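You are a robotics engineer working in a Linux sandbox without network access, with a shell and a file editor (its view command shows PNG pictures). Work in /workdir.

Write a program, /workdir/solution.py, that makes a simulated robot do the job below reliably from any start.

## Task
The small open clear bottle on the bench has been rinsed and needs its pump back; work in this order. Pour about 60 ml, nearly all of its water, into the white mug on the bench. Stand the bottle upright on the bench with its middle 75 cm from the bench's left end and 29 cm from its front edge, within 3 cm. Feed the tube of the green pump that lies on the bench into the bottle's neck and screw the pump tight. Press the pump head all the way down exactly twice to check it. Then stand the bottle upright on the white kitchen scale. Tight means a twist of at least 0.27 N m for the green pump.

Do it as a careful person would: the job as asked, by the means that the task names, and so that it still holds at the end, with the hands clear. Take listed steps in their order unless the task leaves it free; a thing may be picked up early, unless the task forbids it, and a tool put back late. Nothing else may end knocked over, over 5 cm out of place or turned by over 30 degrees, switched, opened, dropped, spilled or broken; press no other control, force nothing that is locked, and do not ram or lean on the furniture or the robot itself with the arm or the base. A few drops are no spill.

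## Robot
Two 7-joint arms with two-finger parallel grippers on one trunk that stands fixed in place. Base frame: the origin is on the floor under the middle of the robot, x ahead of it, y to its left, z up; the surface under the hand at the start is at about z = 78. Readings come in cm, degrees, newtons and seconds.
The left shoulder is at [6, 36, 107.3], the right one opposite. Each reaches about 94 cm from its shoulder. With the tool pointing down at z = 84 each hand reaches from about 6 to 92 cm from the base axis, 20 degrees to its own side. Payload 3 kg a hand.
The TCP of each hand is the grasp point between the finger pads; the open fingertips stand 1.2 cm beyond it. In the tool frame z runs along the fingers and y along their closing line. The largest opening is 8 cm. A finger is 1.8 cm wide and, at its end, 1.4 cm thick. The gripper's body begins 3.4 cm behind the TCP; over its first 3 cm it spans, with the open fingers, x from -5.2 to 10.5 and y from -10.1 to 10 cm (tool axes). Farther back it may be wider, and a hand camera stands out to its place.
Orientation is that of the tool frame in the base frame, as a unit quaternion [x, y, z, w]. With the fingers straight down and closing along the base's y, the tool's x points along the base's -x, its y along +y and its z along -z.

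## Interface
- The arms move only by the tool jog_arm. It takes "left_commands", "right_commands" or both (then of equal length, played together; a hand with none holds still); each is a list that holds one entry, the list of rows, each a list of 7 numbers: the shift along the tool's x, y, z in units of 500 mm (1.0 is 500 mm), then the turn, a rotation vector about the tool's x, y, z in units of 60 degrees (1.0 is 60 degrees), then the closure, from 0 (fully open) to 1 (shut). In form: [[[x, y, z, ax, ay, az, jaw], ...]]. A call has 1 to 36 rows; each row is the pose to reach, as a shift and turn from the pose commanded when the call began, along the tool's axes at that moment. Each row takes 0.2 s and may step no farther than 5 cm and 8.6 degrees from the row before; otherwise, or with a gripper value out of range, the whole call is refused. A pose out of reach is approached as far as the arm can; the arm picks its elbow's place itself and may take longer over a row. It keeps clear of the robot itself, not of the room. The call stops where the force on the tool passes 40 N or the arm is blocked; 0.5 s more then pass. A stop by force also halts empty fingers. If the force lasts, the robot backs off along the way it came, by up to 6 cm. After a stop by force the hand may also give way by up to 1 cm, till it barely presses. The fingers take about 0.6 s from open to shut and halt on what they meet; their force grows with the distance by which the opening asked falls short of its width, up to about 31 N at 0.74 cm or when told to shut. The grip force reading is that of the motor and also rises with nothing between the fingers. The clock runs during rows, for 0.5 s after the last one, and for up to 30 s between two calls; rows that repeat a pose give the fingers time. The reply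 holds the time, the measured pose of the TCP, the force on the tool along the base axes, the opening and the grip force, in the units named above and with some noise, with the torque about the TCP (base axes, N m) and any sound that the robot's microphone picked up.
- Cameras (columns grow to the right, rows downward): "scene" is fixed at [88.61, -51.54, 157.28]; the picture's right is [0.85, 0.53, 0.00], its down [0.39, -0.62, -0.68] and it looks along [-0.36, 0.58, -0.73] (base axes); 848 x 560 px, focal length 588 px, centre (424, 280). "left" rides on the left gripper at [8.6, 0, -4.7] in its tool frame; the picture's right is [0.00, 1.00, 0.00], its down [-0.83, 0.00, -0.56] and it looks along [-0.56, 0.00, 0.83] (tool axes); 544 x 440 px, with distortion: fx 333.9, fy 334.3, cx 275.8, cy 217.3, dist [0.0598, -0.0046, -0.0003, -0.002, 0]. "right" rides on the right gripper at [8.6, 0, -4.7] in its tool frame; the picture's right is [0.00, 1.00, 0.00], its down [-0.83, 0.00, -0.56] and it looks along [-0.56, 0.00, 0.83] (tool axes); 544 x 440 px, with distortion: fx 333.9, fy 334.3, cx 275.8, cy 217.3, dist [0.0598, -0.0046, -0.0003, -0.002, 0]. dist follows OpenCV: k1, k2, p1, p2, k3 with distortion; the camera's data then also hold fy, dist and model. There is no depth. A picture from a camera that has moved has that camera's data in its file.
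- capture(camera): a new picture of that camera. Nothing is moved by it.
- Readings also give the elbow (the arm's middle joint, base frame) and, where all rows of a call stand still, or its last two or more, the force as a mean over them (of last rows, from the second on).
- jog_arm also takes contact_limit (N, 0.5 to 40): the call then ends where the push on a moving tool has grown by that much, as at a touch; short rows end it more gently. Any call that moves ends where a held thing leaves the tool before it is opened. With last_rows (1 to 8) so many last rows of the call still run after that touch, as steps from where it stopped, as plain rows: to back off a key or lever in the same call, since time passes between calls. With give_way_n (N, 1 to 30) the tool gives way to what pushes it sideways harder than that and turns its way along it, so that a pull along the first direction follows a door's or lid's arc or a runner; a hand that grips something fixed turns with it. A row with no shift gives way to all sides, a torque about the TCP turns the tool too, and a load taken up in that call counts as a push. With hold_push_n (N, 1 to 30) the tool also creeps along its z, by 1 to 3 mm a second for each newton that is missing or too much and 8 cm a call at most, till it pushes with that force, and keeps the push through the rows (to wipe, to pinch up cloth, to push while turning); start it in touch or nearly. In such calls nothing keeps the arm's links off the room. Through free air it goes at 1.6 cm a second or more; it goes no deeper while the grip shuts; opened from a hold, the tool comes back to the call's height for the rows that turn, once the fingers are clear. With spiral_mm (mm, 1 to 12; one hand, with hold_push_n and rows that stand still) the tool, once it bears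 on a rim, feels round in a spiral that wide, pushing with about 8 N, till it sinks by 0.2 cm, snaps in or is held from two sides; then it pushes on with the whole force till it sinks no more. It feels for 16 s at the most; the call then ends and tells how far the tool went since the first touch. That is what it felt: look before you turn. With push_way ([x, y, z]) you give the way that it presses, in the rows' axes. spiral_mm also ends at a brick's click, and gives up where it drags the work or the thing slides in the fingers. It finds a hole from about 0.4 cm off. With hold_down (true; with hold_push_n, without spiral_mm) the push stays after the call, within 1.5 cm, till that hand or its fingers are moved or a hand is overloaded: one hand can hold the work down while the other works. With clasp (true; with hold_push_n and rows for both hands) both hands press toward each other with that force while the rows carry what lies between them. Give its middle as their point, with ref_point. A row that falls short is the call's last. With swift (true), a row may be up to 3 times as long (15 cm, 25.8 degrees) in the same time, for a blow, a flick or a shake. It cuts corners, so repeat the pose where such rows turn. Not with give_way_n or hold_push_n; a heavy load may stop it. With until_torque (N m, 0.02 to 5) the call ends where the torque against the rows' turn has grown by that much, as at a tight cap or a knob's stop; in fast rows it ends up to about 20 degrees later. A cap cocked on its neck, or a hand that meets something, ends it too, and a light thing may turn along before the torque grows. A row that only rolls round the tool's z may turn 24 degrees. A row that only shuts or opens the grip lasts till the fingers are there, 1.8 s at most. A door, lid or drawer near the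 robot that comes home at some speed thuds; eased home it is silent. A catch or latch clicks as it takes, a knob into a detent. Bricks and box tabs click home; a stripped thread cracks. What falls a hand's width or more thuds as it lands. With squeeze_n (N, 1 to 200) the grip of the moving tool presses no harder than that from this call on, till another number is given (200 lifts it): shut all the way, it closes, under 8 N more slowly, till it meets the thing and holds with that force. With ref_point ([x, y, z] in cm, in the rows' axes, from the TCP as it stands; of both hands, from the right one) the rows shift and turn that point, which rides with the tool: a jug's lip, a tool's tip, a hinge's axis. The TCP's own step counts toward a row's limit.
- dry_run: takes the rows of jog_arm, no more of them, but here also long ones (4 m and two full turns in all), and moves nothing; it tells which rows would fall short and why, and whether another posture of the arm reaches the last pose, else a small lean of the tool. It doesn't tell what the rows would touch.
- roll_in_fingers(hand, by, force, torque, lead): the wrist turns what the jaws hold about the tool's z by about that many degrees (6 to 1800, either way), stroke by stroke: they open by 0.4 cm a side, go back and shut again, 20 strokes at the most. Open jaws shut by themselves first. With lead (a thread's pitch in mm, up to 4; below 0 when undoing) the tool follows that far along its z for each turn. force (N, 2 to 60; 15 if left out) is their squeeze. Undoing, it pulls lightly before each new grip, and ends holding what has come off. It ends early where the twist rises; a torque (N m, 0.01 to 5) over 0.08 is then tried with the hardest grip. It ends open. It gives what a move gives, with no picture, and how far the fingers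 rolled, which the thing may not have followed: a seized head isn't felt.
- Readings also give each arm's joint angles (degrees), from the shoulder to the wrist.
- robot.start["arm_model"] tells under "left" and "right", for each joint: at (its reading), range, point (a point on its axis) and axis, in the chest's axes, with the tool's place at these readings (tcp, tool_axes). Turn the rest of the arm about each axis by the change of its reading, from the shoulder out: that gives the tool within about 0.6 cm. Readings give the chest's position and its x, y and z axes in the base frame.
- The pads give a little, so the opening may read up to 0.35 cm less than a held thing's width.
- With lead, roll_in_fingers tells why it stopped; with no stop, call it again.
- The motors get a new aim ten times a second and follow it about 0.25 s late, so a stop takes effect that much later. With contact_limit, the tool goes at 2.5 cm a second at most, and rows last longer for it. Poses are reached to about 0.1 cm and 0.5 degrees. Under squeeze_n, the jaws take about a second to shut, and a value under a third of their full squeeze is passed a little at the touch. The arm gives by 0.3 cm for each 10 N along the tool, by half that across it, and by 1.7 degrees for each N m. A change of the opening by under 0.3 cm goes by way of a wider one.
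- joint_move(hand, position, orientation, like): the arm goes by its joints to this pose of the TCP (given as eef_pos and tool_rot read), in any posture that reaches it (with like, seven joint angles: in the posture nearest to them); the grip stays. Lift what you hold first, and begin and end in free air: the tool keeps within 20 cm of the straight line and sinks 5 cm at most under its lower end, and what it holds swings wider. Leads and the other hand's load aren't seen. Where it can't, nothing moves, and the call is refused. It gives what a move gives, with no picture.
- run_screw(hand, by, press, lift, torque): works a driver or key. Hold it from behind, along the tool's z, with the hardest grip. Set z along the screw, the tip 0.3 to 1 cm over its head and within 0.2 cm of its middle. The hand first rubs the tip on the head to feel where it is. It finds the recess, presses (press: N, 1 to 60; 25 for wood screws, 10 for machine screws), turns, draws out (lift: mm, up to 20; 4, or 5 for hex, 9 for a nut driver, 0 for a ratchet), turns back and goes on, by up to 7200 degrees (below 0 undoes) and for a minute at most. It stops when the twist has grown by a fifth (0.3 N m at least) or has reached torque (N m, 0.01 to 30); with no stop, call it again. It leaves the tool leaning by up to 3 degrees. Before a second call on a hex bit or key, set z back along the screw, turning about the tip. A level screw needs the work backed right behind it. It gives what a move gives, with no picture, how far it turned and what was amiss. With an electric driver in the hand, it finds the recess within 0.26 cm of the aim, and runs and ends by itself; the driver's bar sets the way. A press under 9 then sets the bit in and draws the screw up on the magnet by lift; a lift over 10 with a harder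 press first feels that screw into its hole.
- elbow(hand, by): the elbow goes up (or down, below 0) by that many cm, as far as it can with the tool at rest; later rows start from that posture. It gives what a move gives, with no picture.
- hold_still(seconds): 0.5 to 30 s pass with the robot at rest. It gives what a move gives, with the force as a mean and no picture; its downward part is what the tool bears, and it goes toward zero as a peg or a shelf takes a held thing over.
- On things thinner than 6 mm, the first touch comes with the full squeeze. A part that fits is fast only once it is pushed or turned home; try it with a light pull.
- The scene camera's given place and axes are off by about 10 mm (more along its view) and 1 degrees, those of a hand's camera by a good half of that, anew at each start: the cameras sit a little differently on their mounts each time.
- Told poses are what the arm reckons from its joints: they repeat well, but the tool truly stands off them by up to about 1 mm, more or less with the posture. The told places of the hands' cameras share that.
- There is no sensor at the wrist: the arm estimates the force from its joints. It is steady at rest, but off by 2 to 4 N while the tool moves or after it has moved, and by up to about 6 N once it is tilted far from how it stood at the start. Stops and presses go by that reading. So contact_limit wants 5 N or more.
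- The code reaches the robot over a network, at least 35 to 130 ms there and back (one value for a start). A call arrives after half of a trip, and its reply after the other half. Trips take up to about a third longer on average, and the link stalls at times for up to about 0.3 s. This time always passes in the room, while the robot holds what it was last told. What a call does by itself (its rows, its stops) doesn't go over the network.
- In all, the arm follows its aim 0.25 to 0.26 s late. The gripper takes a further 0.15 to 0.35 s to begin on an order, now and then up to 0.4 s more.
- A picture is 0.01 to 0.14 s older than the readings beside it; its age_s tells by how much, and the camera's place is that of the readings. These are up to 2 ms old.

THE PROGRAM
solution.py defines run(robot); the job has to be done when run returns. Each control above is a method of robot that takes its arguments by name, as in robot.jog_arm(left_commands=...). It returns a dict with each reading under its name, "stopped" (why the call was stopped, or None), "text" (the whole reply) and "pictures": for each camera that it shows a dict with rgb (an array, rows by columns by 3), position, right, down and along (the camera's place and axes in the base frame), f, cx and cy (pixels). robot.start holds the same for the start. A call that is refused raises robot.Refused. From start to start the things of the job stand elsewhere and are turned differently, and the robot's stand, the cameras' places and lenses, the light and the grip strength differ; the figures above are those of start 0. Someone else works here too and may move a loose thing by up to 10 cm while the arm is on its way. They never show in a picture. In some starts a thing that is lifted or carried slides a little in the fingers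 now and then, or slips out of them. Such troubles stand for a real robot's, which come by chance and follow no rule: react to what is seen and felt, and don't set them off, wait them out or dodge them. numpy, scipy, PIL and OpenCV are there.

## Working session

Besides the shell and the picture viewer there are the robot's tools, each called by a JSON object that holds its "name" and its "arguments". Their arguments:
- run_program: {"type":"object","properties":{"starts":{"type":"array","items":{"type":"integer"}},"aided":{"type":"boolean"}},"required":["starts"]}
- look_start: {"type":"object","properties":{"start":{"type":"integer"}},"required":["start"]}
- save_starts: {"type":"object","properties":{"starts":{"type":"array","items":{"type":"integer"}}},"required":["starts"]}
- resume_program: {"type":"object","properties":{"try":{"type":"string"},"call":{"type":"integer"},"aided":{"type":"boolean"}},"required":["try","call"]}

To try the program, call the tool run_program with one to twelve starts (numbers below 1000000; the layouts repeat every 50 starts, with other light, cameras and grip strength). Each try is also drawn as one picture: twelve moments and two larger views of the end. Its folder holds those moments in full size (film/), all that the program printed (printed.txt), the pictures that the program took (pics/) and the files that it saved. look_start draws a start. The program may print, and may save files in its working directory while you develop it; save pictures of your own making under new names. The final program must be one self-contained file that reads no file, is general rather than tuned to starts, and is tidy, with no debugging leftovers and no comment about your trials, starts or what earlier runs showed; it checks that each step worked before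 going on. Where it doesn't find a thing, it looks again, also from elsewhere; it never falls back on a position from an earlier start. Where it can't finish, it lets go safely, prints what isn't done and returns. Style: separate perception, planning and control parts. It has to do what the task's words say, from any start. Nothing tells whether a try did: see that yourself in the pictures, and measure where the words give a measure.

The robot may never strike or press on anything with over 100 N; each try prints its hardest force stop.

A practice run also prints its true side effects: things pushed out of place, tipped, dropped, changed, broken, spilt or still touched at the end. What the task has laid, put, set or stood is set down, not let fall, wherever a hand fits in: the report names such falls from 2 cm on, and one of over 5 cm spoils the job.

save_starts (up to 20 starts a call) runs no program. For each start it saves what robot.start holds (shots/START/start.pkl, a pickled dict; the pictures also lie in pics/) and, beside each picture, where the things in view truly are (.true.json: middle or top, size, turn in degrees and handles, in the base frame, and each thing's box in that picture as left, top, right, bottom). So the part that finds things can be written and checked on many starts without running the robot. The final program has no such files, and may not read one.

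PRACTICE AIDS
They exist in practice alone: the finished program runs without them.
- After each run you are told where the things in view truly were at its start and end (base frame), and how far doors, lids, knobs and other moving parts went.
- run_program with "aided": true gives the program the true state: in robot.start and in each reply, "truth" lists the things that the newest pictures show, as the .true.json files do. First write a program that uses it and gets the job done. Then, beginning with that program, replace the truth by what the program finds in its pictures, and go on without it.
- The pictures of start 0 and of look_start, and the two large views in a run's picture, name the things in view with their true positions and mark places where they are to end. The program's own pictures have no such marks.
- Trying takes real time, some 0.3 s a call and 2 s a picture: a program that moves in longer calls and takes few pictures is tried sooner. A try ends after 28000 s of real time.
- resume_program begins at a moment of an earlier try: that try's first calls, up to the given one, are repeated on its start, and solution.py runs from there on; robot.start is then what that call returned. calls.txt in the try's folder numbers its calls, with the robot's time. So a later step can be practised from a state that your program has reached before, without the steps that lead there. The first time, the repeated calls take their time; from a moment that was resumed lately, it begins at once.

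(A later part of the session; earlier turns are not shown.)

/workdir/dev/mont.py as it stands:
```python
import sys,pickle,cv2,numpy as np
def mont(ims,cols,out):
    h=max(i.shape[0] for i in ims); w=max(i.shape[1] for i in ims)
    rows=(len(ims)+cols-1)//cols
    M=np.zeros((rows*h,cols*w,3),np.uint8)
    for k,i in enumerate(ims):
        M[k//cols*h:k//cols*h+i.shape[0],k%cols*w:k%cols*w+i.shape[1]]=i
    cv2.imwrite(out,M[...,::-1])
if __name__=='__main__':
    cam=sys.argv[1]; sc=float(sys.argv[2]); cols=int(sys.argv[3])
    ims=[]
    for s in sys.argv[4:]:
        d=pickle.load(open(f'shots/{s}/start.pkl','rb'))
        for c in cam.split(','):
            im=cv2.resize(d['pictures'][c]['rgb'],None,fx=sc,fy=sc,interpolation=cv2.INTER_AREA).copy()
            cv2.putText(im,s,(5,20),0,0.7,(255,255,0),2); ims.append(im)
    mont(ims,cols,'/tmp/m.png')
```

View /tmp/m1.png

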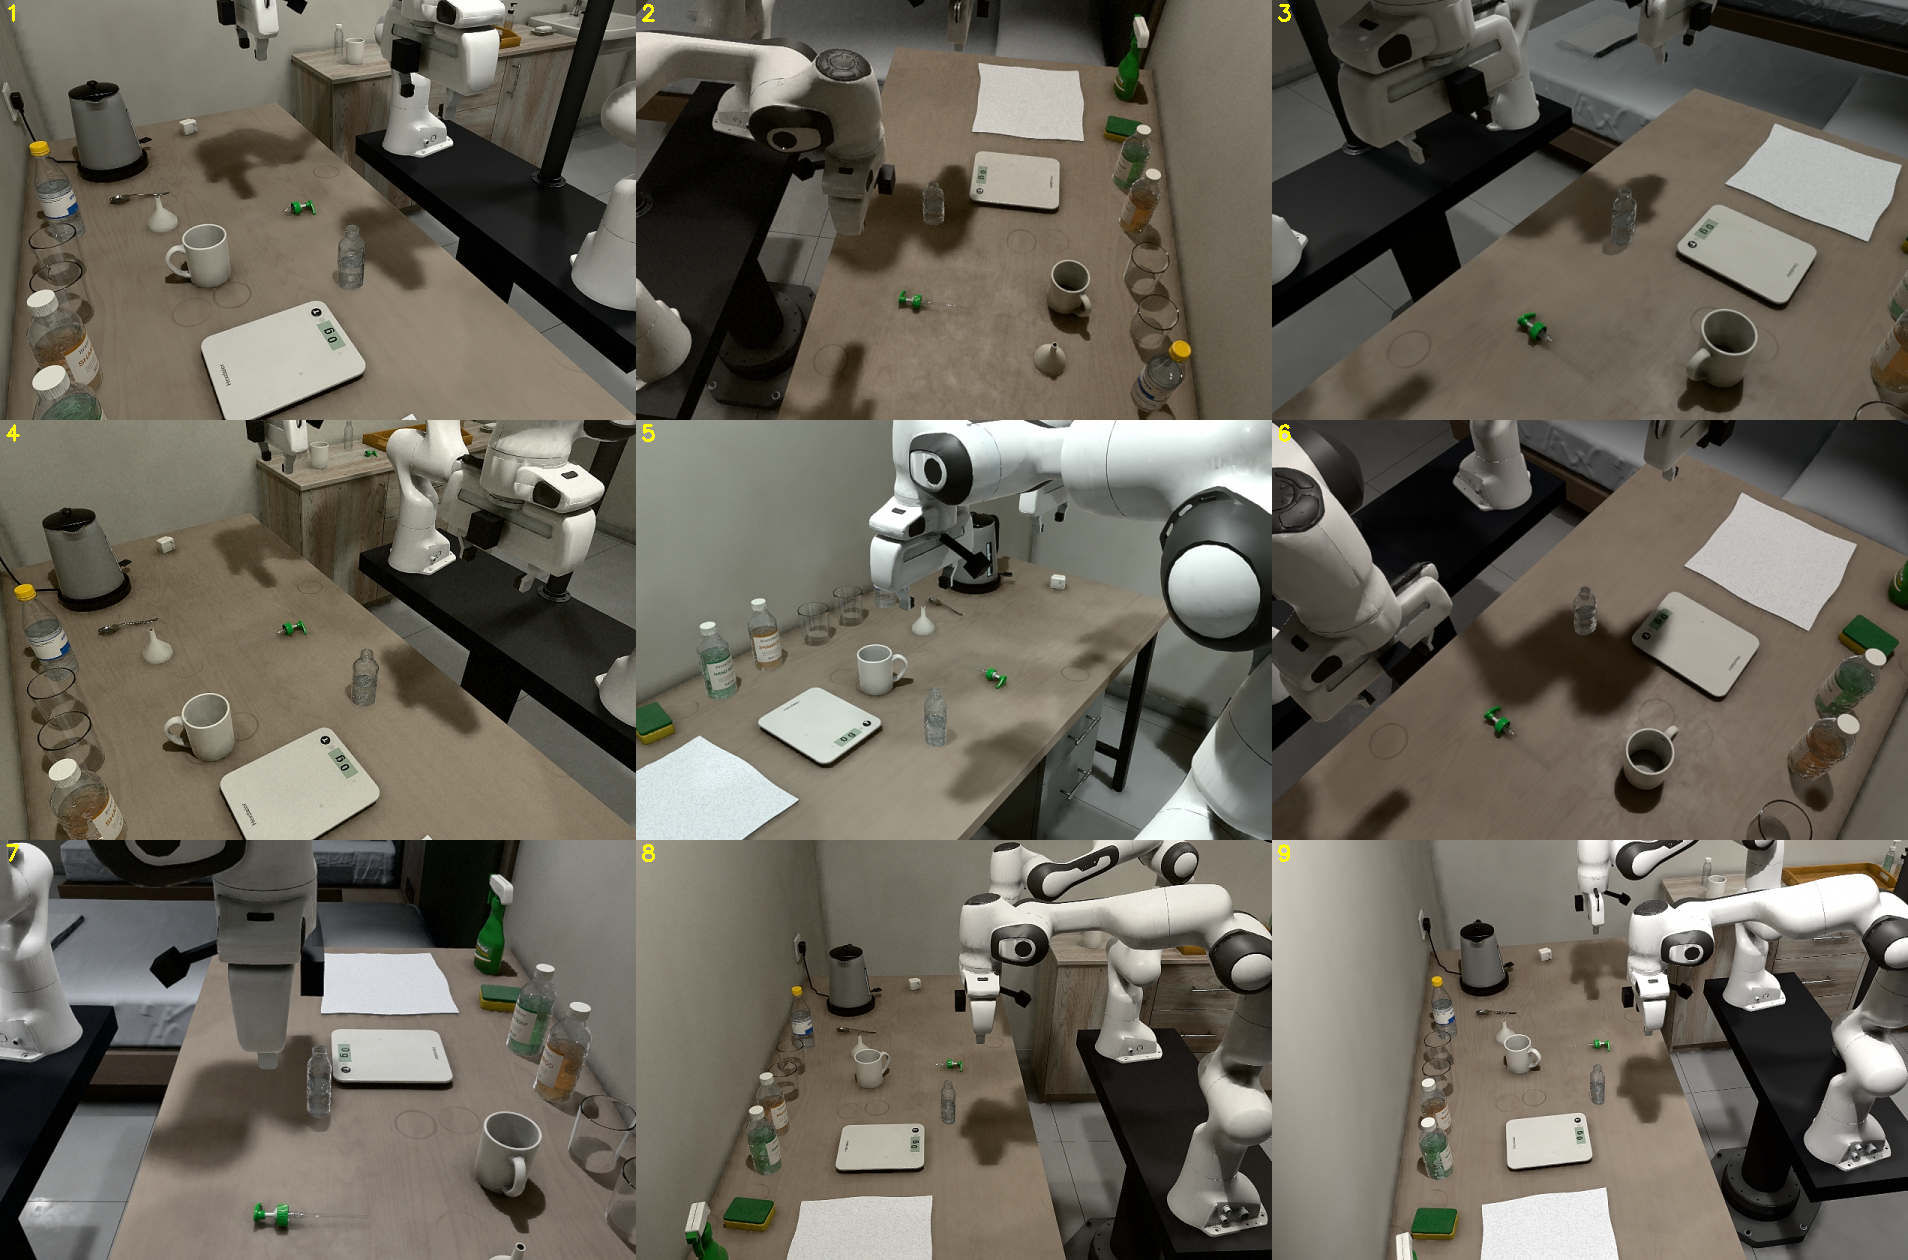

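View /tmp/m2.png

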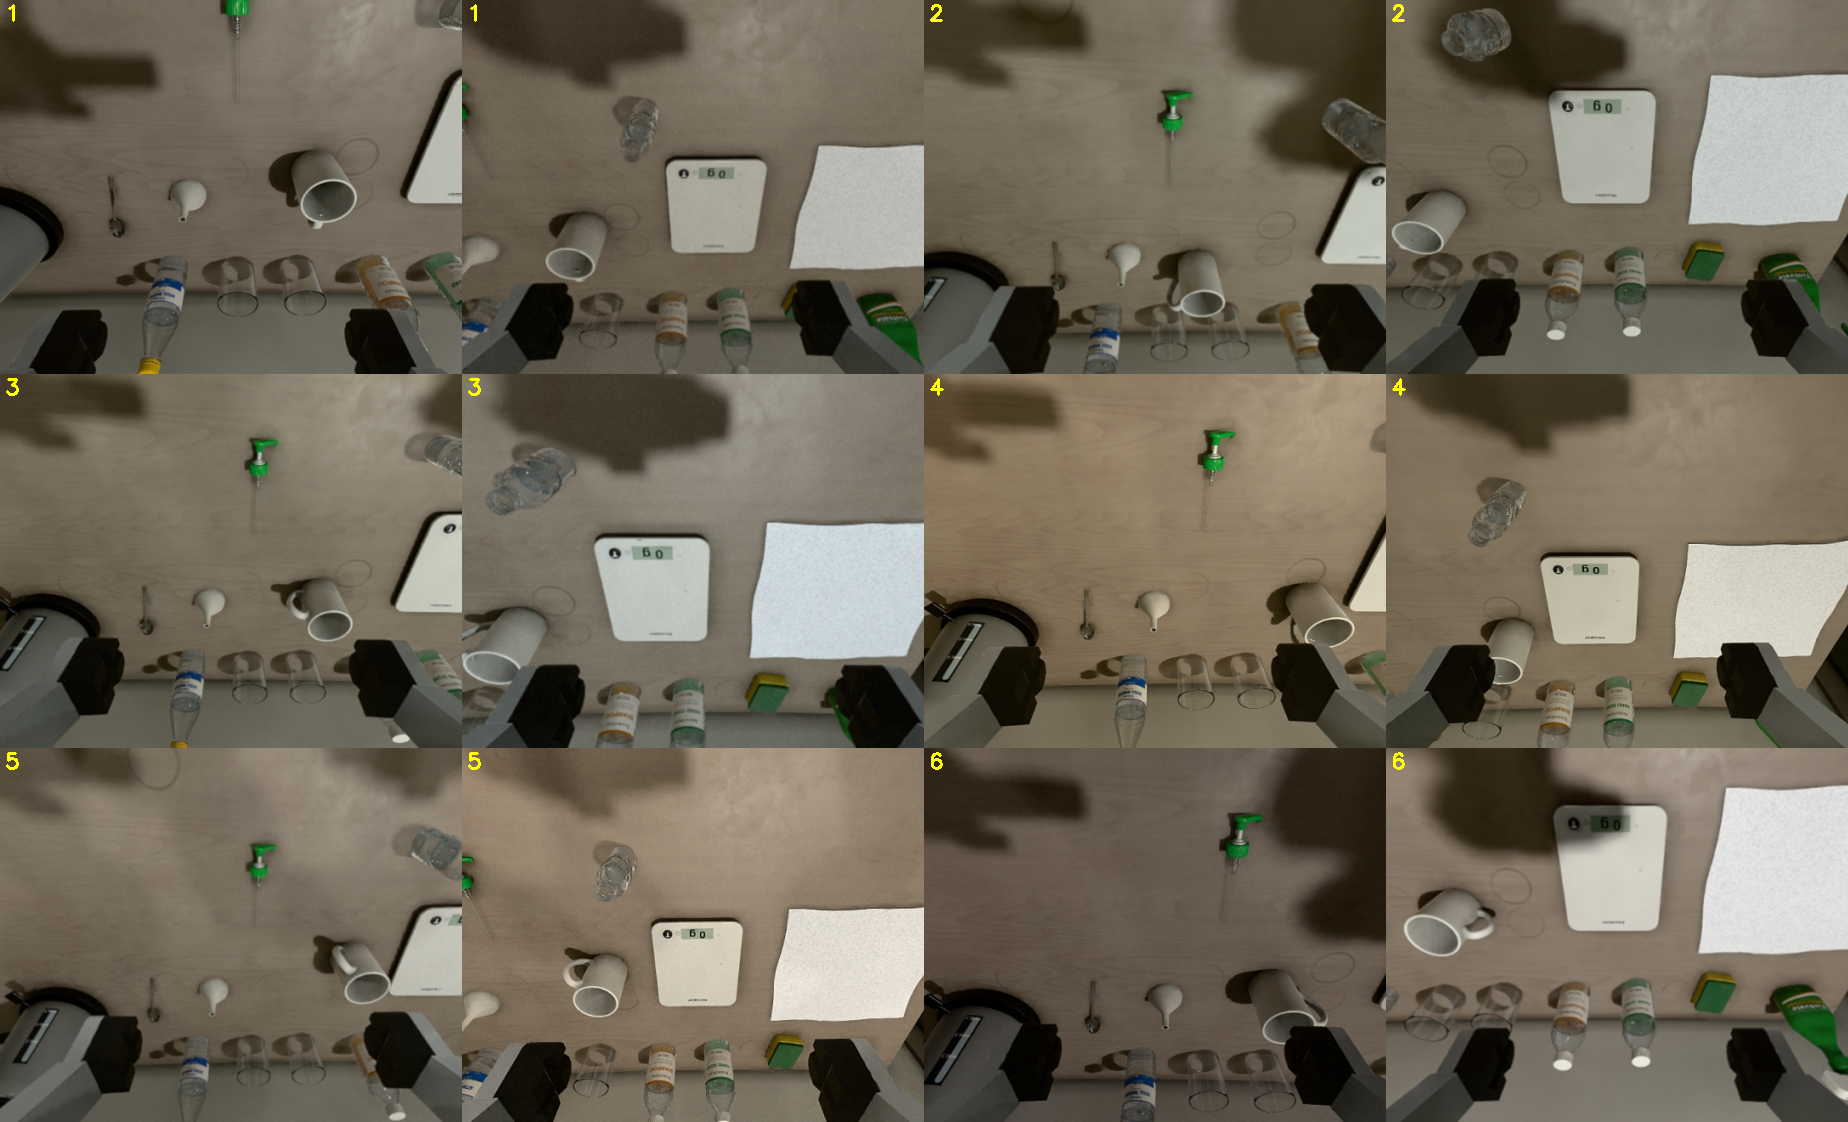

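```bash
cd /workdir; cat > dev/kin.py <<'E'
import numpy as np, pickle
from scipy.spatial.transform import Rotation as Rot
def unit(v): v=np.asarray(v,float); return v/np.linalg.norm(v)
def rot(axis,deg):
    x,y,z=axis; a=np.radians(deg); K=np.array([[0,-z,y],[z,0,-x],[-y,x,0]])
    return np.eye(3)+np.sin(a)*K+(1-np.cos(a))*K@K
def side_frame(yaw,pitch):
    """tool z toward yaw, pitched down; camera on top"""
    y,p=np.radians([yaw,pitch]); z=np.array([np.cos(y)*np.cos(p),np.sin(y)*np.cos(p),-np.sin(p)])
    x=np.array([np.cos(y)*np.sin(p),np.sin(y)*np.sin(p),np.cos(p)])
    return np.column_stack([x,np.cross(z,x),z])
class Kin:
    def __init__(s,start,side):
        m=start['arm_model'][side]; c=np.array(start['chest position'])
        s.at=np.array(m['at']); s.lim=np.array(m['range']); s.pt=np.array(m['point'])+c
        s.ax=np.array([unit(a) for a in m['axis']]); s.tcp=np.array(m['tcp'])+c
        s.R0=Rot.from_matrix(np.array(m['tool_axes']).T).as_matrix()
    def fk(s,q):
        R=np.eye(3); t=np.zeros(3); P=[];A=[]
        for i in range(7):
            P.append(R@s.pt[i]+t); A.append(R@s.ax[i])
            r=rot(s.ax[i],q[i]-s.at[i]); t=t+R@(s.pt[i]-r@s.pt[i]); R=R@r
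        return R@s.tcp+t,R@s.R0,np.array(P),np.array(A)
    def ik(s,p,R,q0,n=80,margin=4):
        q=np.array(q0,float)
        for _ in range(n):
            pp,RR,P,A=s.fk(q)
            e=np.r_[(p-pp)/30,Rot.from_matrix(R@RR.T).as_rotvec()]
            if np.abs(e).max()<1e-3: return q
            J=np.vstack([np.cross(A,pp-P).T/30,A.T])
            d=np.degrees(J.T@np.linalg.solve(J@J.T+1e-3*np.eye(6),e))
            d*=min(1,20/np.abs(d).max())
            q=np.clip(q+d,s.lim[:,0]+margin,s.lim[:,1]-margin)
        return None
if __name__=='__main__':
    np.set_printoptions(precision=0,suppress=True,linewidth=200)
    d=pickle.load(open('shots/0/start.pkl','rb'))
    rng=np.random.default_rng(0)
    for side,sg in(('left',-1),):
        k=Kin(d,side)
        for pos in ([51,-5,84],[71,5,84],[50,9,84],[68,15,84],[85,28,86]):
          for yaw in (-120,-90,-60,-30,0,30):
            R=side_frame(yaw,8); sols=[]
            for t in range(25):
                q0=k.at+rng.normal(size=7)*[40,30,50,20,90,40,90]
                q=k.ik(np.array(pos,float),R,np.clip(q0,k.lim[:,0]+5,k.lim[:,1]-5))
                if q is not None:
                    _,_,P,A=k.fk(q); m=np.minimum(q-k.lim[:,0],k.lim[:,1]-q).min()
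                    sols.append((min(m,30)+2*min(P[4][2]-78,12)+min(P[3][2]-100,20)*.5-abs(q[0])*.05,q,P[3],P[4]))
            sols.sort(key=lambda s:-s[0])
            print(pos,yaw,len(sols),*(sols[0][1:] if sols else ''))
E
python3 dev/kin.py
```

```text
[51, -5, 84] -120 18 [  3.  49.  23. 104.  67.  74.  34.] [ 35.  31. 122.] [57. 14. 94.]
[51, -5, 84] -90 11 [ -9.  45.  38. 120.  99.  52.  15.] [ 33.  35. 125.] [49. 14. 95.]
[51, -5, 84] -60 14 [-29.  63.  59. 126. 142.  40. -34.] [ 36.  44. 118.] [45. 14. 94.]
[51, -5, 84] -30 2 [ -79.  -48.  132.  130. -152.   53.   24.] [  7.   8. 124.] [32.  2. 95.]
[51, -5, 84] 0 11 [  20.   43.   36.  127. -133.   88.  -28.] [ 29.  22. 126.] [32. -1. 95.]
[51, -5, 84] 30 15 [  23.   56.   44.  108. -111.  110.  -32.] [ 31.  19. 120.] [ 32. -11.  94.]
[71, 5, 84] -120 17 [  8.  78.   1.  44.  71. 103.  54.] [ 38.  31. 106.] [75. 26. 92.]
[71, 5, 84] -90 17 [ 3. 55. 11. 88. 87. 71. 38.] [ 36.  33. 119.] [66. 25. 94.]
[71, 5, 84] -60 17 [  1.  47.  18. 103. 123.  53.  18.] [ 34.  33. 123.] [59. 20. 95.]
[71, 5, 84] -30 0
[71, 5, 84] 0 9 [  67.   54.  -39.  104. -131.   41.    0.] [ 22.  11. 121.] [52.  5. 96.]
[71, 5, 84] 30 12 [  16.   55.   28.   96. -120.   86.  -39.] [ 34.  24. 119.] [51.  0. 94.]
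[50, 9, 84] -120 19 [  2.  41.   8. 113.  64.  88.  26.] [ 33.  34. 126.] [56. 28. 95.]
[50, 9, 84] -90 16 [  9.  32.   2. 132.  97.  79.  16.] [ 29.  32. 130.] [48. 28. 95.]
[50, 9, 84] -60 17 [ -2.  27.  18. 145. 133.  70.   1.] [ 28.  34. 132.] [40. 26. 96.]
[50, 9, 84] -30 1 [ -56.  -81.  119.  146. -153.   54.   66.] [ -6.   6. 108.] [29. 12. 90.]
[50, 9, 84] 0 12 [  32.   27.   13.  145. -135.   80.  -10.] [ 23.  23. 132.] [31. 11. 95.]
[50, 9, 84] 30 15 [  10.   43.   43.  132. -111.  104.  -22.] [ 31.  26. 126.] [32.  2. 95.]
[68, 15, 84] -120 19 [ -3.  67.   6.  65.  59. 103.  44.] [ 38.  37. 112.] [73. 35. 93.]
[68, 15, 84] -90 17 [ 1. 49.  0. 98. 87. 82. 33.] [ 35.  35. 122.] [63. 34. 94.]
[68, 15, 84] -60 6 [-11.  42.  19. 115. 115.  59.  17.] [ 33.  39. 126.] [56. 30. 95.]
[68, 15, 84] -30 2 [-36.  53.  49. 121. 154.  48. -26.] [ 33.  48. 122.] [53. 28. 95.]
[68, 15, 84] 0 7 [  74.   53.  -48.  119. -142.   44.   18.] [ 20.  10. 122.] [49. 12. 95.]
[68, 15, 84] 30 19 [   0.   48.   35.  115. -128.   89.  -33.] [ 34.  31. 123.] [49.  9. 94.]
[85, 28, 86] -120 0
[85, 28, 86] -90 0
[85, 28, 86] -60 16 [ -1.  59.  -7.  77. 107.  70.  45.] [ 37.  37. 117.] [70. 42. 95.]
[85, 28, 86] -30 11 [-16.  53.  21.  88. 133.  40.  15.] [ 36.  41. 120.] [67. 36. 97.]
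[85, 28, 86] 0 0
[85, 28, 86] 30 13 [   1.   53.   15.   88. -132.   61.  -38.] [ 36.  33. 120.] [65. 23. 96.]
```

```bash
cd /workdir; cat > dev/base.py <<'E'
import numpy as np, cv2, time, pickle, json
from scipy.spatial.transform import Rotation as Rot
np.set_printoptions(precision=2,suppress=True,linewidth=200)
def unit(v): v=np.asarray(v,float); return v/np.linalg.norm(v)
def rot(axis,deg):
    x,y,z=axis; a=np.radians(deg); K=np.array([[0,-z,y],[z,0,-x],[-y,x,0]])
    return np.eye(3)+np.sin(a)*K+(1-np.cos(a))*K@K
X,Y,Z=np.eye(3)
def side_frame(yaw,pitch):
    y,p=np.radians([yaw,pitch]); z=np.array([np.cos(y)*np.cos(p),np.sin(y)*np.cos(p),-np.sin(p)])
    x=np.array([np.cos(y)*np.sin(p),np.sin(y)*np.sin(p),np.cos(p)])
    return np.column_stack([x,np.cross(z,x),z])
def down_frame(yaw): return side_frame(yaw+180,90)
CAM=np.array([8.6,0,-4.7]); CAMDIR=unit([-.56,0,.83])
def look_pose(target,R,dist):
    return np.array(target,float)-R@(CAM+dist*CAMDIR)
class Bot:
    def __init__(s,robot):
        s.r=robot; s.last=robot.start; s.jaw={'left':0.,'right':0.}; s.n=0; s.truth={}
        s.note(robot.start)
    def note(s,r):
        if 'left_eef_pos' in r: s.last=r
        t=r.get('truth')
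        if t:
            if isinstance(t,dict): t=t.get('things',[])
            for x in t: s.truth[x['name']]=x
        return r
    def pose(s,h):
        return np.array(s.last[h+'_eef_pos']),Rot.from_quat(s.last[h+'_tool_rot']).as_matrix()
    def rows(s,h,poses,jaw):
        p0,R0=s.pose(h)
        return [[*(R0.T@(p-p0)/50),*(np.degrees(Rot.from_matrix(R0.T@R).as_rotvec())/60),jaw] for p,R in poses]
    def jog(s,h,rows,**k):
        rows=[[float(v) for v in r] for r in rows]
        r=s.note(s.r.jog_arm(**{h+'_commands':[rows]},**k))
        if r.get('stopped'): print('STOP',h,r['stopped'])
        return r
    def path(s,h,poses,jaw=None,**k):
        if jaw is not None: s.jaw[h]=jaw
        for i in range(0,len(poses),36):
            r=s.jog(h,s.rows(h,poses[i:i+36],s.jaw[h]),**k)
            if r.get('stopped'): break
        return r
    def move(s,h,p,R=None,jaw=None,step=3.,turn=6.,**k):
        p0,R0=s.pose(h); p=np.array(p,float)
        if R is None: R=R0
        rv=Rot.from_matrix(R0.T@R).as_rotvec()
        n=int(max(1,np.ceil(np.linalg.norm(p-p0)/step),np.ceil(np.degrees(np.linalg.norm(rv))/turn)))
        r=s.path(h,[(p0+(p-p0)*i/n,R0@Rot.from_rotvec(rv*i/n).as_matrix()) for i in range(1,n+1)],jaw,**k)
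        p1,R1=s.pose(h)
        print(f'move {h} t={r["t"]:.1f} at',p1,'err',p1-p,'%.1f'%np.degrees(Rot.from_matrix(R1.T@R).magnitude()),'q',s.last[h+'_joint angles'],'F',s.last[h+'_contact_force'])
        return r
    def grip(s,h,jaw,n=1,**k):
        s.jaw[h]=jaw; r=s.jog(h,[[0,0,0,0,0,0,jaw]]*n,**k)
        print('grip',h,r[h+'_opening'],r[h+'_finger_force'],r[h+'_contact_force'],r[h+'_ft_torque']); return r
    def cap(s,c,name=None):
        r=s.note(s.r.capture(camera=c)); p=r['pictures'][c]
        if name:
            pickle.dump(dict(pic=p,read={k:v for k,v in s.last.items() if k not in('pictures','text')},truth=dict(s.truth)),open(name+'.pkl','wb'))
        return p
E
cat > dev/e1.py <<'E'
def run(robot):
    b=Bot(robot); T=b.truth
    print(list(robot.start.keys())); print(robot.start.get('truth'))
    bot=np.array(T['clear bottle']['centre']); col=np.array(T['green pump']['centre'])+[-5.7,0,0]
    t0=time.time()
    r=b.move('right',look_pose(col+[3,0,0],down_frame(0),20),down_frame(0))
    print(time.time()-t0,list(r.keys()),r['text'],list(r.get('pictures',{}).keys()))
    b.cap('right','p1')
    b.move('right',col+[0,0,3.5],down_frame(0)); b.cap('right','p2'); b.cap('scene','s1')
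    b.move('right',col+[0,-5,25],down_frame(0))
    b.move('left',look_pose(bot,down_frame(0),28),down_frame(0)); b.cap('left','b1')
    R=side_frame(-70,30)
    b.move('left',bot+[-4,14,20],side_frame(-70,60)); b.cap('left','b2')
    b.move('left',look_pose(bot,side_frame(-70,8),22),side_frame(-70,8)); b.cap('left','b3');b.cap('scene','s2')
    R=side_frame(-70,0)
    b.move('left',bot-R[:,2]*10+[0,0,2],R); b.cap('left','b4');b.cap('scene','s3')
    b.move('right',[50,-15,95],side_frame(70,10)); b.cap('right','g1'); b.cap('left','g2');b.cap('scene','s4')
    print(b.r.dry_run(left_commands=[[[0,0,1.5,0,0,0,0]]])['text'])
E
cat dev/base.py dev/e1.py > solution.py
```

```text
(no output)
```

{"name": "run_program", "arguments": {"starts": [0], "aided": true}}

```text
start 0: the program ran to its end; ended at 22 s after 21 calls; force stops 0; side effects: none; picture: runs/003_start0/film.png
truly, at the start (base frame, cm): clear bottle middle [55.2, 7.1, 84.4], turned -89.0 degrees; mug middle [87.0, -10.4, 82.7], turned -81.0 degrees; bench top [83.0, -10.0, 78.0], turned -90.0 degrees; green pump head middle [51.0, -19.5, 79.2], slid to -0.0 (shut 0.0, open 1.1); kitchen scale pan top [74.8, 18.0, 79.8], turned -90.0 degrees; kitchen scale tare button middle [64.4, 12.5, 79.9], slid to -0.0 (shut 0.0, open 0.2); green pump middle [59.5, -20.0, 79.4], turned -90.0 degrees; kitchen scale middle [73.0, 18.0, 78.9], turned -90.0 degrees
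truly, at the end (base frame, cm): clear bottle middle [55.2, 7.1, 84.4], turned -89.0 degrees; mug middle [87.0, -10.4, 82.7], turned -81.0 degrees; bench top [83.0, -10.0, 78.0], turned -90.0 degrees; green pump head middle [51.0, -19.5, 79.2], slid to -0.0 (shut 0.0, open 1.1); kitchen scale pan top [74.8, 18.0, 79.8], turned -90.0 degrees; kitchen scale tare button middle [64.4, 12.5, 79.9], slid to -0.0 (shut 0.0, open 0.2); green pump middle [59.5, -20.0, 79.4], turned -90.0 degrees; kitchen scale middle [73.0, 18.0, 78.9], turned -90.0 degrees; small funnel middle [83.0, -29.0, 81.6], turned -90.0 degrees; face cloth middle [75.1, 49.9, 78.3], its own corners [[58.8, 64.9, 78.3], [60.1, 34.7, 78.3], [90.5, 35.5, 78.3], [89.1, 65.7, 78.3]], 100% lying open
truly, parts that move: green pump head slides from 0 (shut) to 11 (open) mm: -0 at the start, -0 to -0 on the way, -0 at the end; kitchen scale tare button slides from 0 (shut) to 2 (open) mm: -0 at the start, -0 to -0 on the way, -0 at the end
1.8], 'yaw': -90.0, 'tilt': 0, 'foot_top_z': [78.0, 79.8]}]
move right t=2.8 at [ 54.19 -19.96  91.33] err [-0.02  0.04  0.05] 0.2 q [8.0, 7.5, 10.3, 135.4, -2.3, 37.4, 20.0] F [0.1, 1.1, 0.1]
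3.2714853286743164 ['stopped', 'text', 't', 'left_eef_pos', 'left_tool_rot', 'left_contact_force', 'left_ft_torque', 'left_opening', 'left_finger_force', 'left_joint angles', 'left_elbow', 'right_eef_pos', 'right_tool_rot', 'right_contact_force', 'right_ft_torque', 'right_opening', 'right_finger_force', 'right_joint angles', 'right_elbow', "right joints allow a turn about the tool's z of", 'chest position', 'chest axes', 'truth', 'pictures'] t: 2.8
left_eef_pos: [54.33, 20.99, 118.58]
left_tool_rot: [0.0, 1.0, 0.0, 0.0]
left_contact_force: [0.2, 1.1, -1.0]
left_ft_torque: [-0.19, 0.1, -0.06]
left_opening: 8.01
left_finger_force: 0.1
left_joint angles: [11.1, -10.2, 5.7, 113.1, 1.0, 77.0, 16.5]
left_elbow: [8.32, 34.7, 139.88]
right_eef_pos: [54.19, -19.96, 91.33]
right_tool_rot: [-0.001, 1.0, -0.001, 0.0]
right_contact_force: [0.1, 1.1, 0.1]
right_ft_torque: [-0.1, 0.0, -0.07]
right_opening: 8.01
right_finger_force: 0.0
right_joint angles: [8.0, 7.5, 10.3, 135.4, -2.3, 37.4, 20.0]
right_elbow: [17.8, -32.81, 137.63]
right joints allow a turn about the tool's z of: [100.0, -230.0]
chest position: [-0.03, -0.0, 107.29]
chest axes: [[1.0, 0.0, 0.0003], [0.0, 1.0, 0.0], [-0.0003, 0.0, 1.0]] []
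move right t=4.0 at [ 53.77 -20.05  82.86] err [-0.03 -0.05 -0.04] 0.1 q [9.2, 18.5, 8.5, 136.4, -6.3, 25.5, 22.8] F [0.3, 0.8, -0.2]
move right t=6.2 at [ 53.86 -25.02 104.35] err [ 0.06 -0.02 -0.05] 0.4 q [4.7, -8.0, 8.0, 132.1, 1.4, 55.7, 12.2] F [1.3, 1.5, -0.6]
move left t=8.4 at [ 48.09   7.12 102.92] err [-0.05  0.02  0.01] 0.1 q [18.3, -3.7, 16.0, 129.3, 1.1, 54.3, 33.7] F [0.8, 2.1, -1.9]
move left t=12.8 at [ 51.24  21.14 104.3 ] err [ 0.04  0.04 -0.1 ] 0.4 q [6.5, -16.0, 6.1, 145.2, 43.0, 41.7, 92.1] F [-0.6, 1.9, -1.1]
move left t=15.2 at [50.82 19.22 90.11] err [0.03 0.01 0.16] 0.4 q [6.1, 15.6, -6.8, 147.0, 106.7, 77.9, 17.2] F [-3.1, 2.1, -0.4]
move left t=16.3 at [51.71 16.48 86.36] err [-0.07 -0.02 -0.04] 0.1 q [5.0, 28.1, -3.9, 141.6, 111.6, 87.9, 10.4] F [-3.8, 2.7, 0.8]
move right t=21.4 at [ 50.02 -15.04  94.99] err [ 0.02 -0.04 -0.01] 0.4 q [2.8, 5.2, 4.3, 150.2, 110.8, 69.5, 23.5] F [-0.7, -0.4, -1.4]
left hand would fall short: row 1 (row 1: the arm would meet the other arm; short by 27.8 cm and 0.0 degrees; no clear posture reaches the last pose from here)
```

```bash
cd /workdir; ls -R runs/003_start0 | head -60; cat runs/003_start0/calls.txt | head -8; cat > dev/show.py <<'E'
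import sys,pickle,cv2,numpy as np,glob
sys.path.insert(0,'/workdir/dev')
from mont import mont
d=sys.argv[1]; sc=float(sys.argv[2]); cols=int(sys.argv[3]); ims=[]
for n in sys.argv[4:]:
    f=glob.glob(f'{d}/**/{n}.pkl',recursive=True)[0]
    im=pickle.load(open(f,'rb'))['pic']['rgb']
    im=cv2.resize(im,None,fx=sc,fy=sc,interpolation=cv2.INTER_CUBIC if sc>1 else cv2.INTER_AREA).copy()
    cv2.putText(im,n,(5,20),0,0.7,(255,255,0),2); ims.append(im)
mont(ims,cols,'/tmp/m.png')
E
python3 dev/show.py runs/003_start0 1.2 3 p1 p2 b1 b2 b3 b4; cp /tmp/m.png /tmp/m1.png; python3 dev/show.py runs/003_start0 1 2 s2 s4 g1 g2; cp /tmp/m.png /tmp/m2.png
```

```text
runs/003_start0:
b1.pkl
b2.pkl
b3.pkl
b4.pkl
calls.txt
film
film.png
g1.pkl
g2.pkl
p1.pkl
p2.pkl
pics
printed.txt
s1.pkl
s2.pkl
s3.pkl
s4.pkl
solution.py

runs/003_start0/film:
00_0s.png
01_4s.png
02_4s.png
03_13s.png
04_15s.png
05_15s.png
06_16s.png
07_16s.png
08_21s.png
09_22s.png
10_22s.png
11_22s.png

runs/003_start0/pics:
000_left.json
000_left.png
000_right.json
000_right.png
000_scene.json
000_scene.png
002_right.json
002_right.png
004_right.json
004_right.png
005_scene.json
005_scene.png
008_left.json
008_left.png
011_left.json
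011_left.png
013_left.json
013_left.png
014_scene.json
014_scene.png
016_left.json
016_left.png
017_scene.json
017_scene.png
019_right.json
1 2.8 s jog_arm
2 2.8 s capture
3 4.0 s jog_arm
4 4.0 s capture
5 4.1 s capture
6 6.2 s jog_arm
7 8.4 s jog_arm
8 8.4 s capture
```

View /tmp/m1.png

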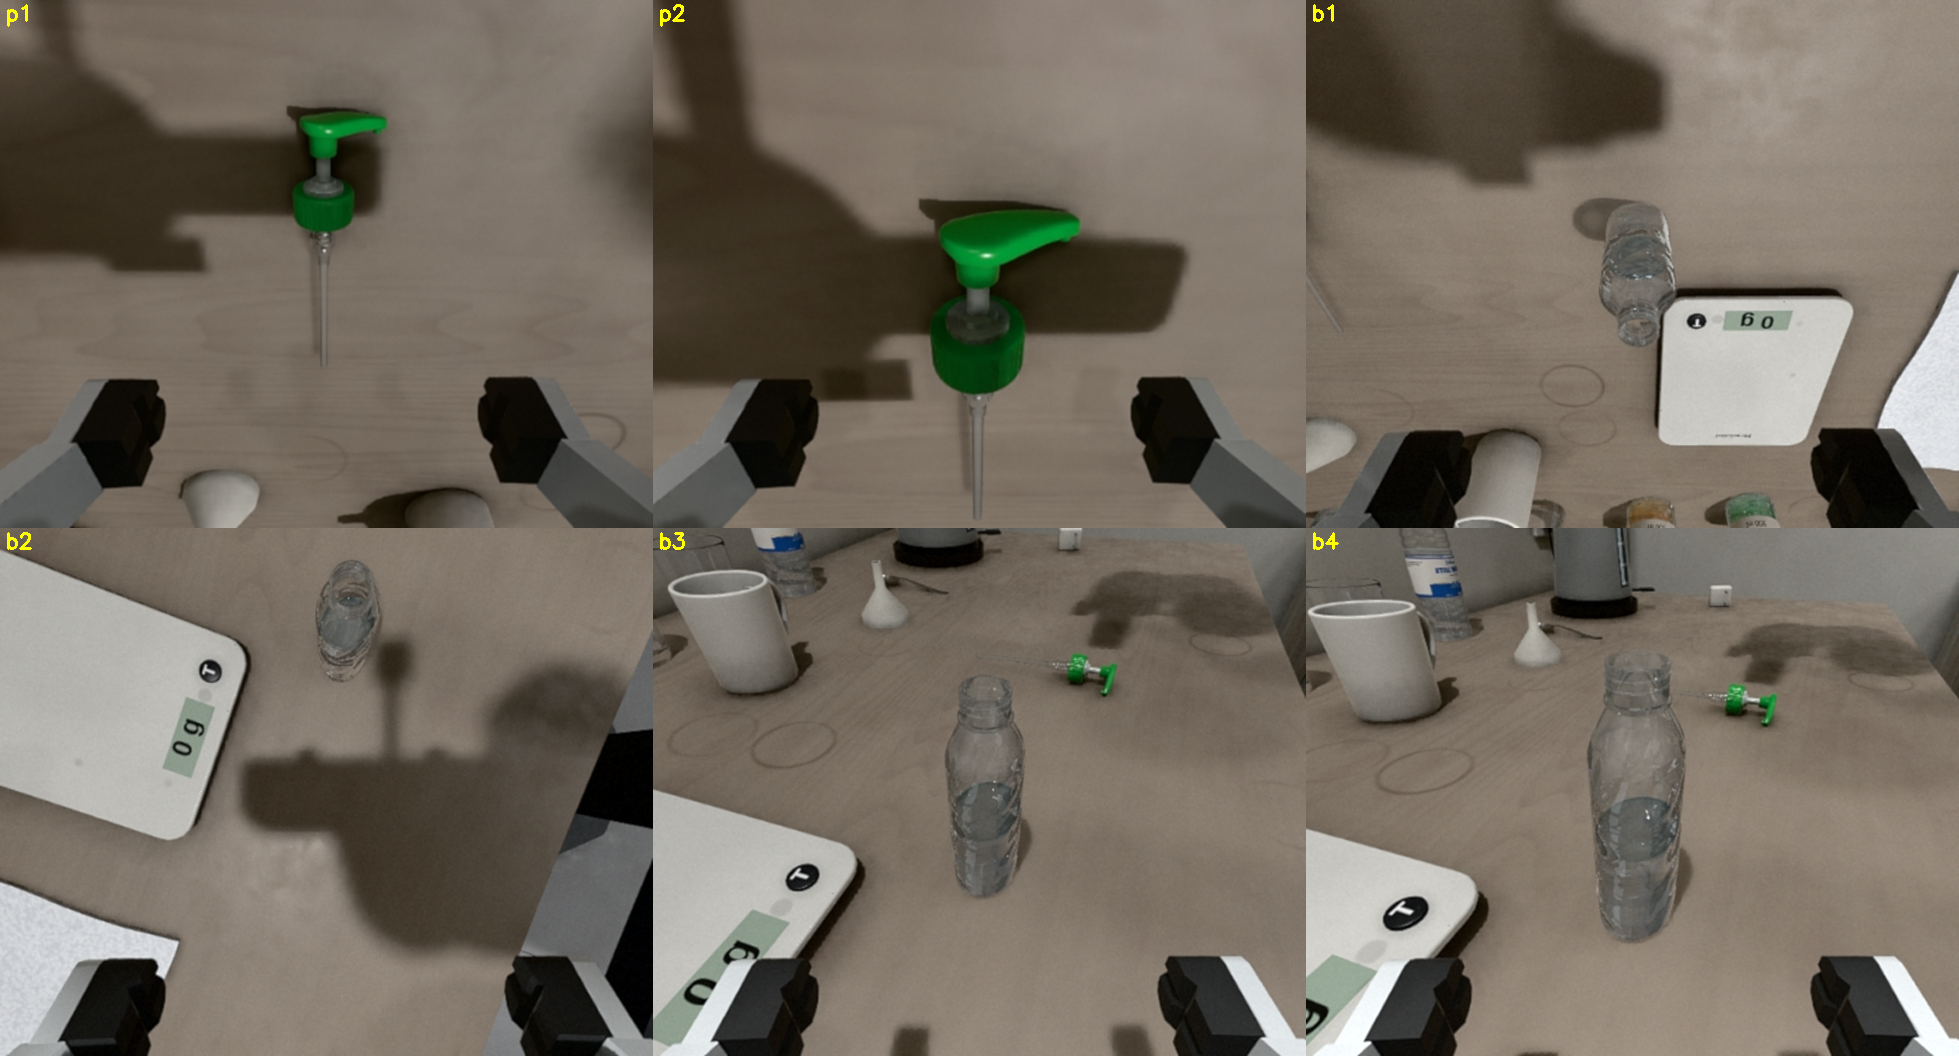

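View /tmp/m2.png

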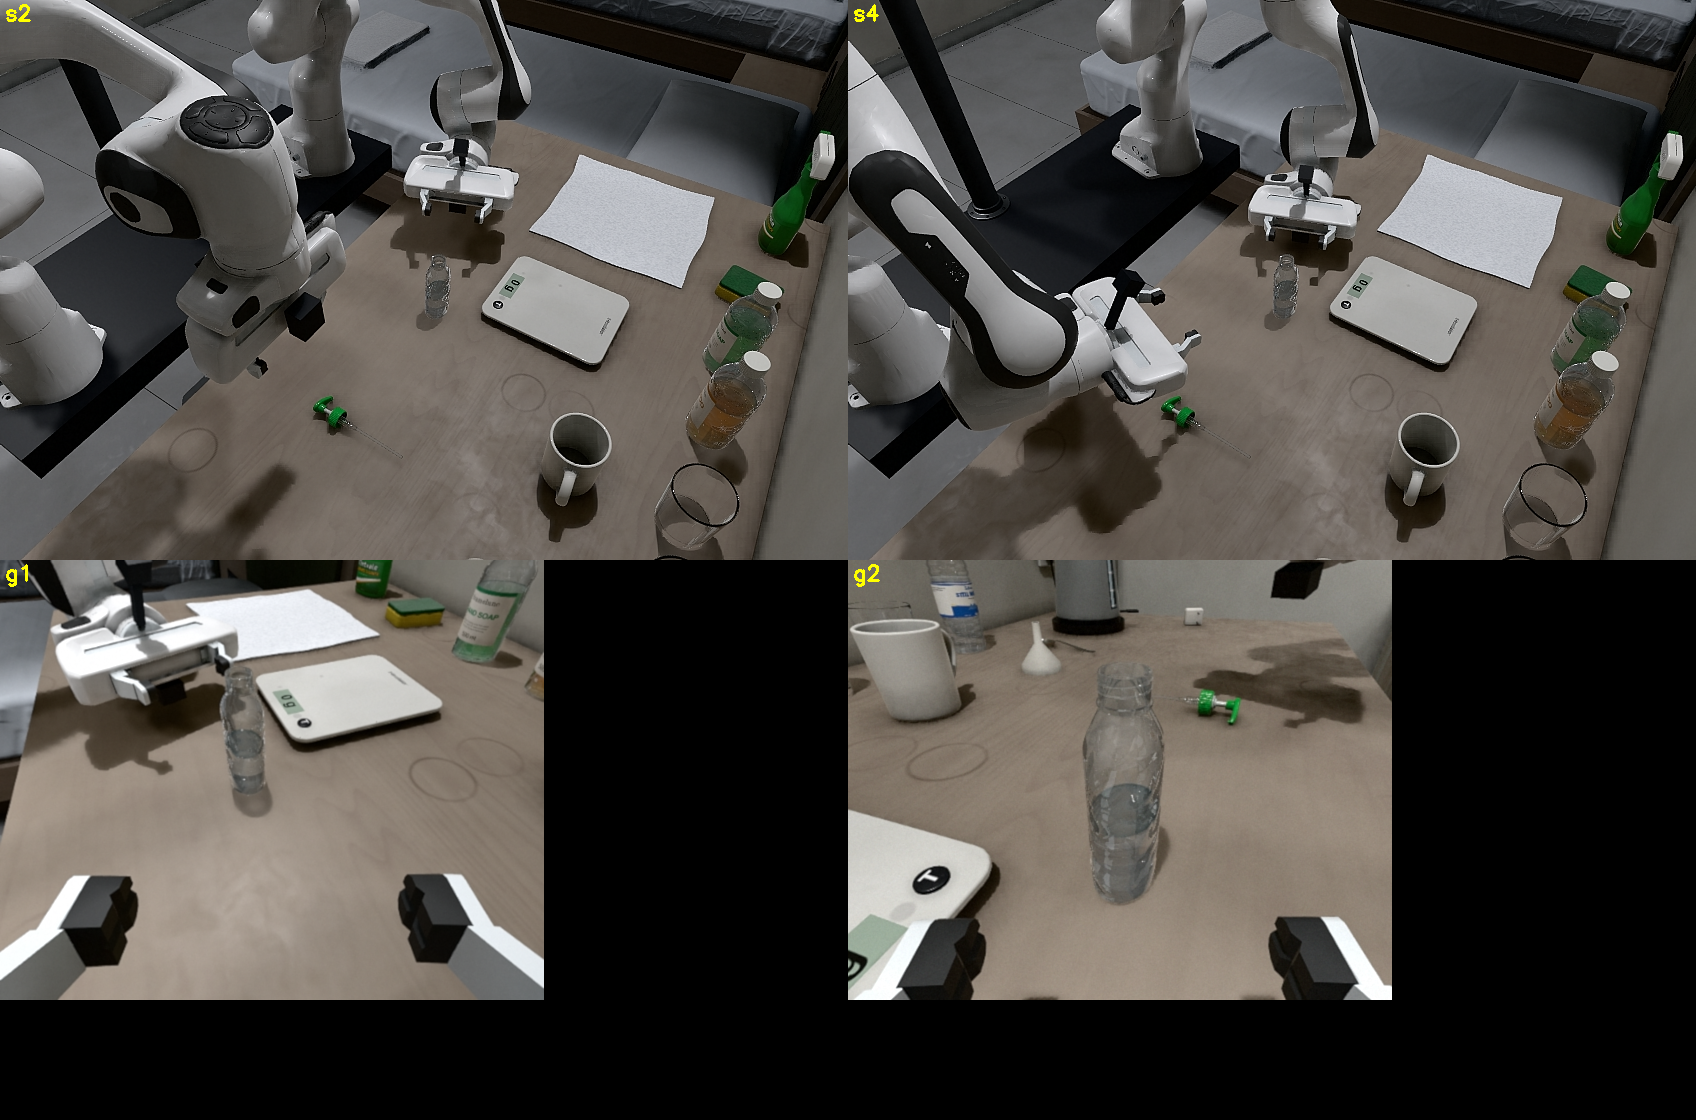

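```bash
cd /workdir; cat > dev/cam.py <<'E'
import numpy as np, cv2, pickle
class View:
    def __init__(s,p):
        s.rgb=p['rgb']; s.o=np.array(p['position'],float); s.R=np.array([p['right'],p['down'],p['along']],float)
        s.K=np.array([[p['f'],0,p['cx']],[0,p.get('fy',p['f']),p['cy']],[0,0,1.]]); s.d=np.array(p.get('dist',np.zeros(5)),float)
    def project(s,P):
        P=np.asarray(P,float); c=(P-s.o)@s.R.T; x=c[...,0]/c[...,2]; y=c[...,1]/c[...,2]; r=x*x+y*y
        k1,k2,p1,p2,k3=s.d; g=1+r*(k1+r*(k2+r*k3))
        return np.stack([(x*g+2*p1*x*y+p2*(r+2*x*x))*s.K[0,0]+s.K[0,2],(y*g+p1*(r+2*y*y)+2*p2*x*y)*s.K[1,1]+s.K[1,2]],-1)
    def rays(s,uv):
        uv=np.asarray(uv,float); n=cv2.undistortPoints(uv.reshape(-1,1,2),s.K,s.d).reshape(-1,2)
        return (np.c_[n,np.ones(len(n))]@s.R).reshape(uv.shape[:-1]+(3,))
    def level(s,uv,z):
        r=s.rays(uv); return s.o+r*((z-s.o[2])/r[...,2])[...,None]
    def ortho(s,o,a,b,ra,rb,res):
        A,B=np.meshgrid(np.arange(*ra,res),np.arange(*rb,res))
        uv=s.project(np.array(o)+A[...,None]*np.array(a)+B[...,None]*np.array(b)).astype(np.float32)
        return cv2.remap(s.rgb,uv[...,0],uv[...,1],cv2.INTER_CUBIC)
def load(f):
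    d=pickle.load(open(f,'rb')); v=View(d['pic']); v.read=d.get('read'); v.truth=d.get('truth'); return v
def grid(im,ra,rb,res,step=1):
    im=im.copy()
    for a in np.arange(np.ceil(ra[0]),ra[1],step):
        u=int(round((a-ra[0])/res)); im[::4,min(u,im.shape[1]-1)]=(255,255,0); cv2.putText(im,'%g'%a,(u+2,12),0,.4,(255,255,0),1)
    for b in np.arange(np.ceil(rb[0]),rb[1],step):
        u=int(round((b-rb[0])/res)); im[min(u,im.shape[0]-1),::4]=(255,255,0); cv2.putText(im,'%g'%b,(2,u+12),0,.4,(255,255,0),1)
    return im
E
cat > /tmp/a.py <<'E'
import sys; sys.path.insert(0,'dev')
from cam import *; from mont import mont
ims=[]
for n in('p1','p2'):
    v=load(f'runs/003_start0/{n}.pkl'); ra=(-3,4);rb=(49,67)
    ims.append(grid(v.ortho([0,-20,79.4],[0,1,0],[1,0,0],ra,rb,.02),ra,rb,.02))
for n in('b3','b4','g1'):
    v=load(f'runs/003_start0/{n}.pkl'); ra=(-3.5,3.5);rb=(-15,3)
    d=np.array([55.2,7.1,0])-v.o; d[2]=0; d/=np.linalg.norm(d); print(np.degrees(np.arctan2(d[1],d[0])),v.o)
    ims.append(grid(v.ortho([55.2,7.1,78],[d[1],-d[0],0],[0,0,-1],ra,rb,.02),ra,rb,.02))
mont(ims,5,'/tmp/m.png')
E
python3 /tmp/a.py
```

```text
-70.37948190535946 [49.76 22.36 99.18]
-70.18052847040481 [50.23 20.89 94.81]
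76.01756547522558 [ 48.96 -17.96 104.23]
```

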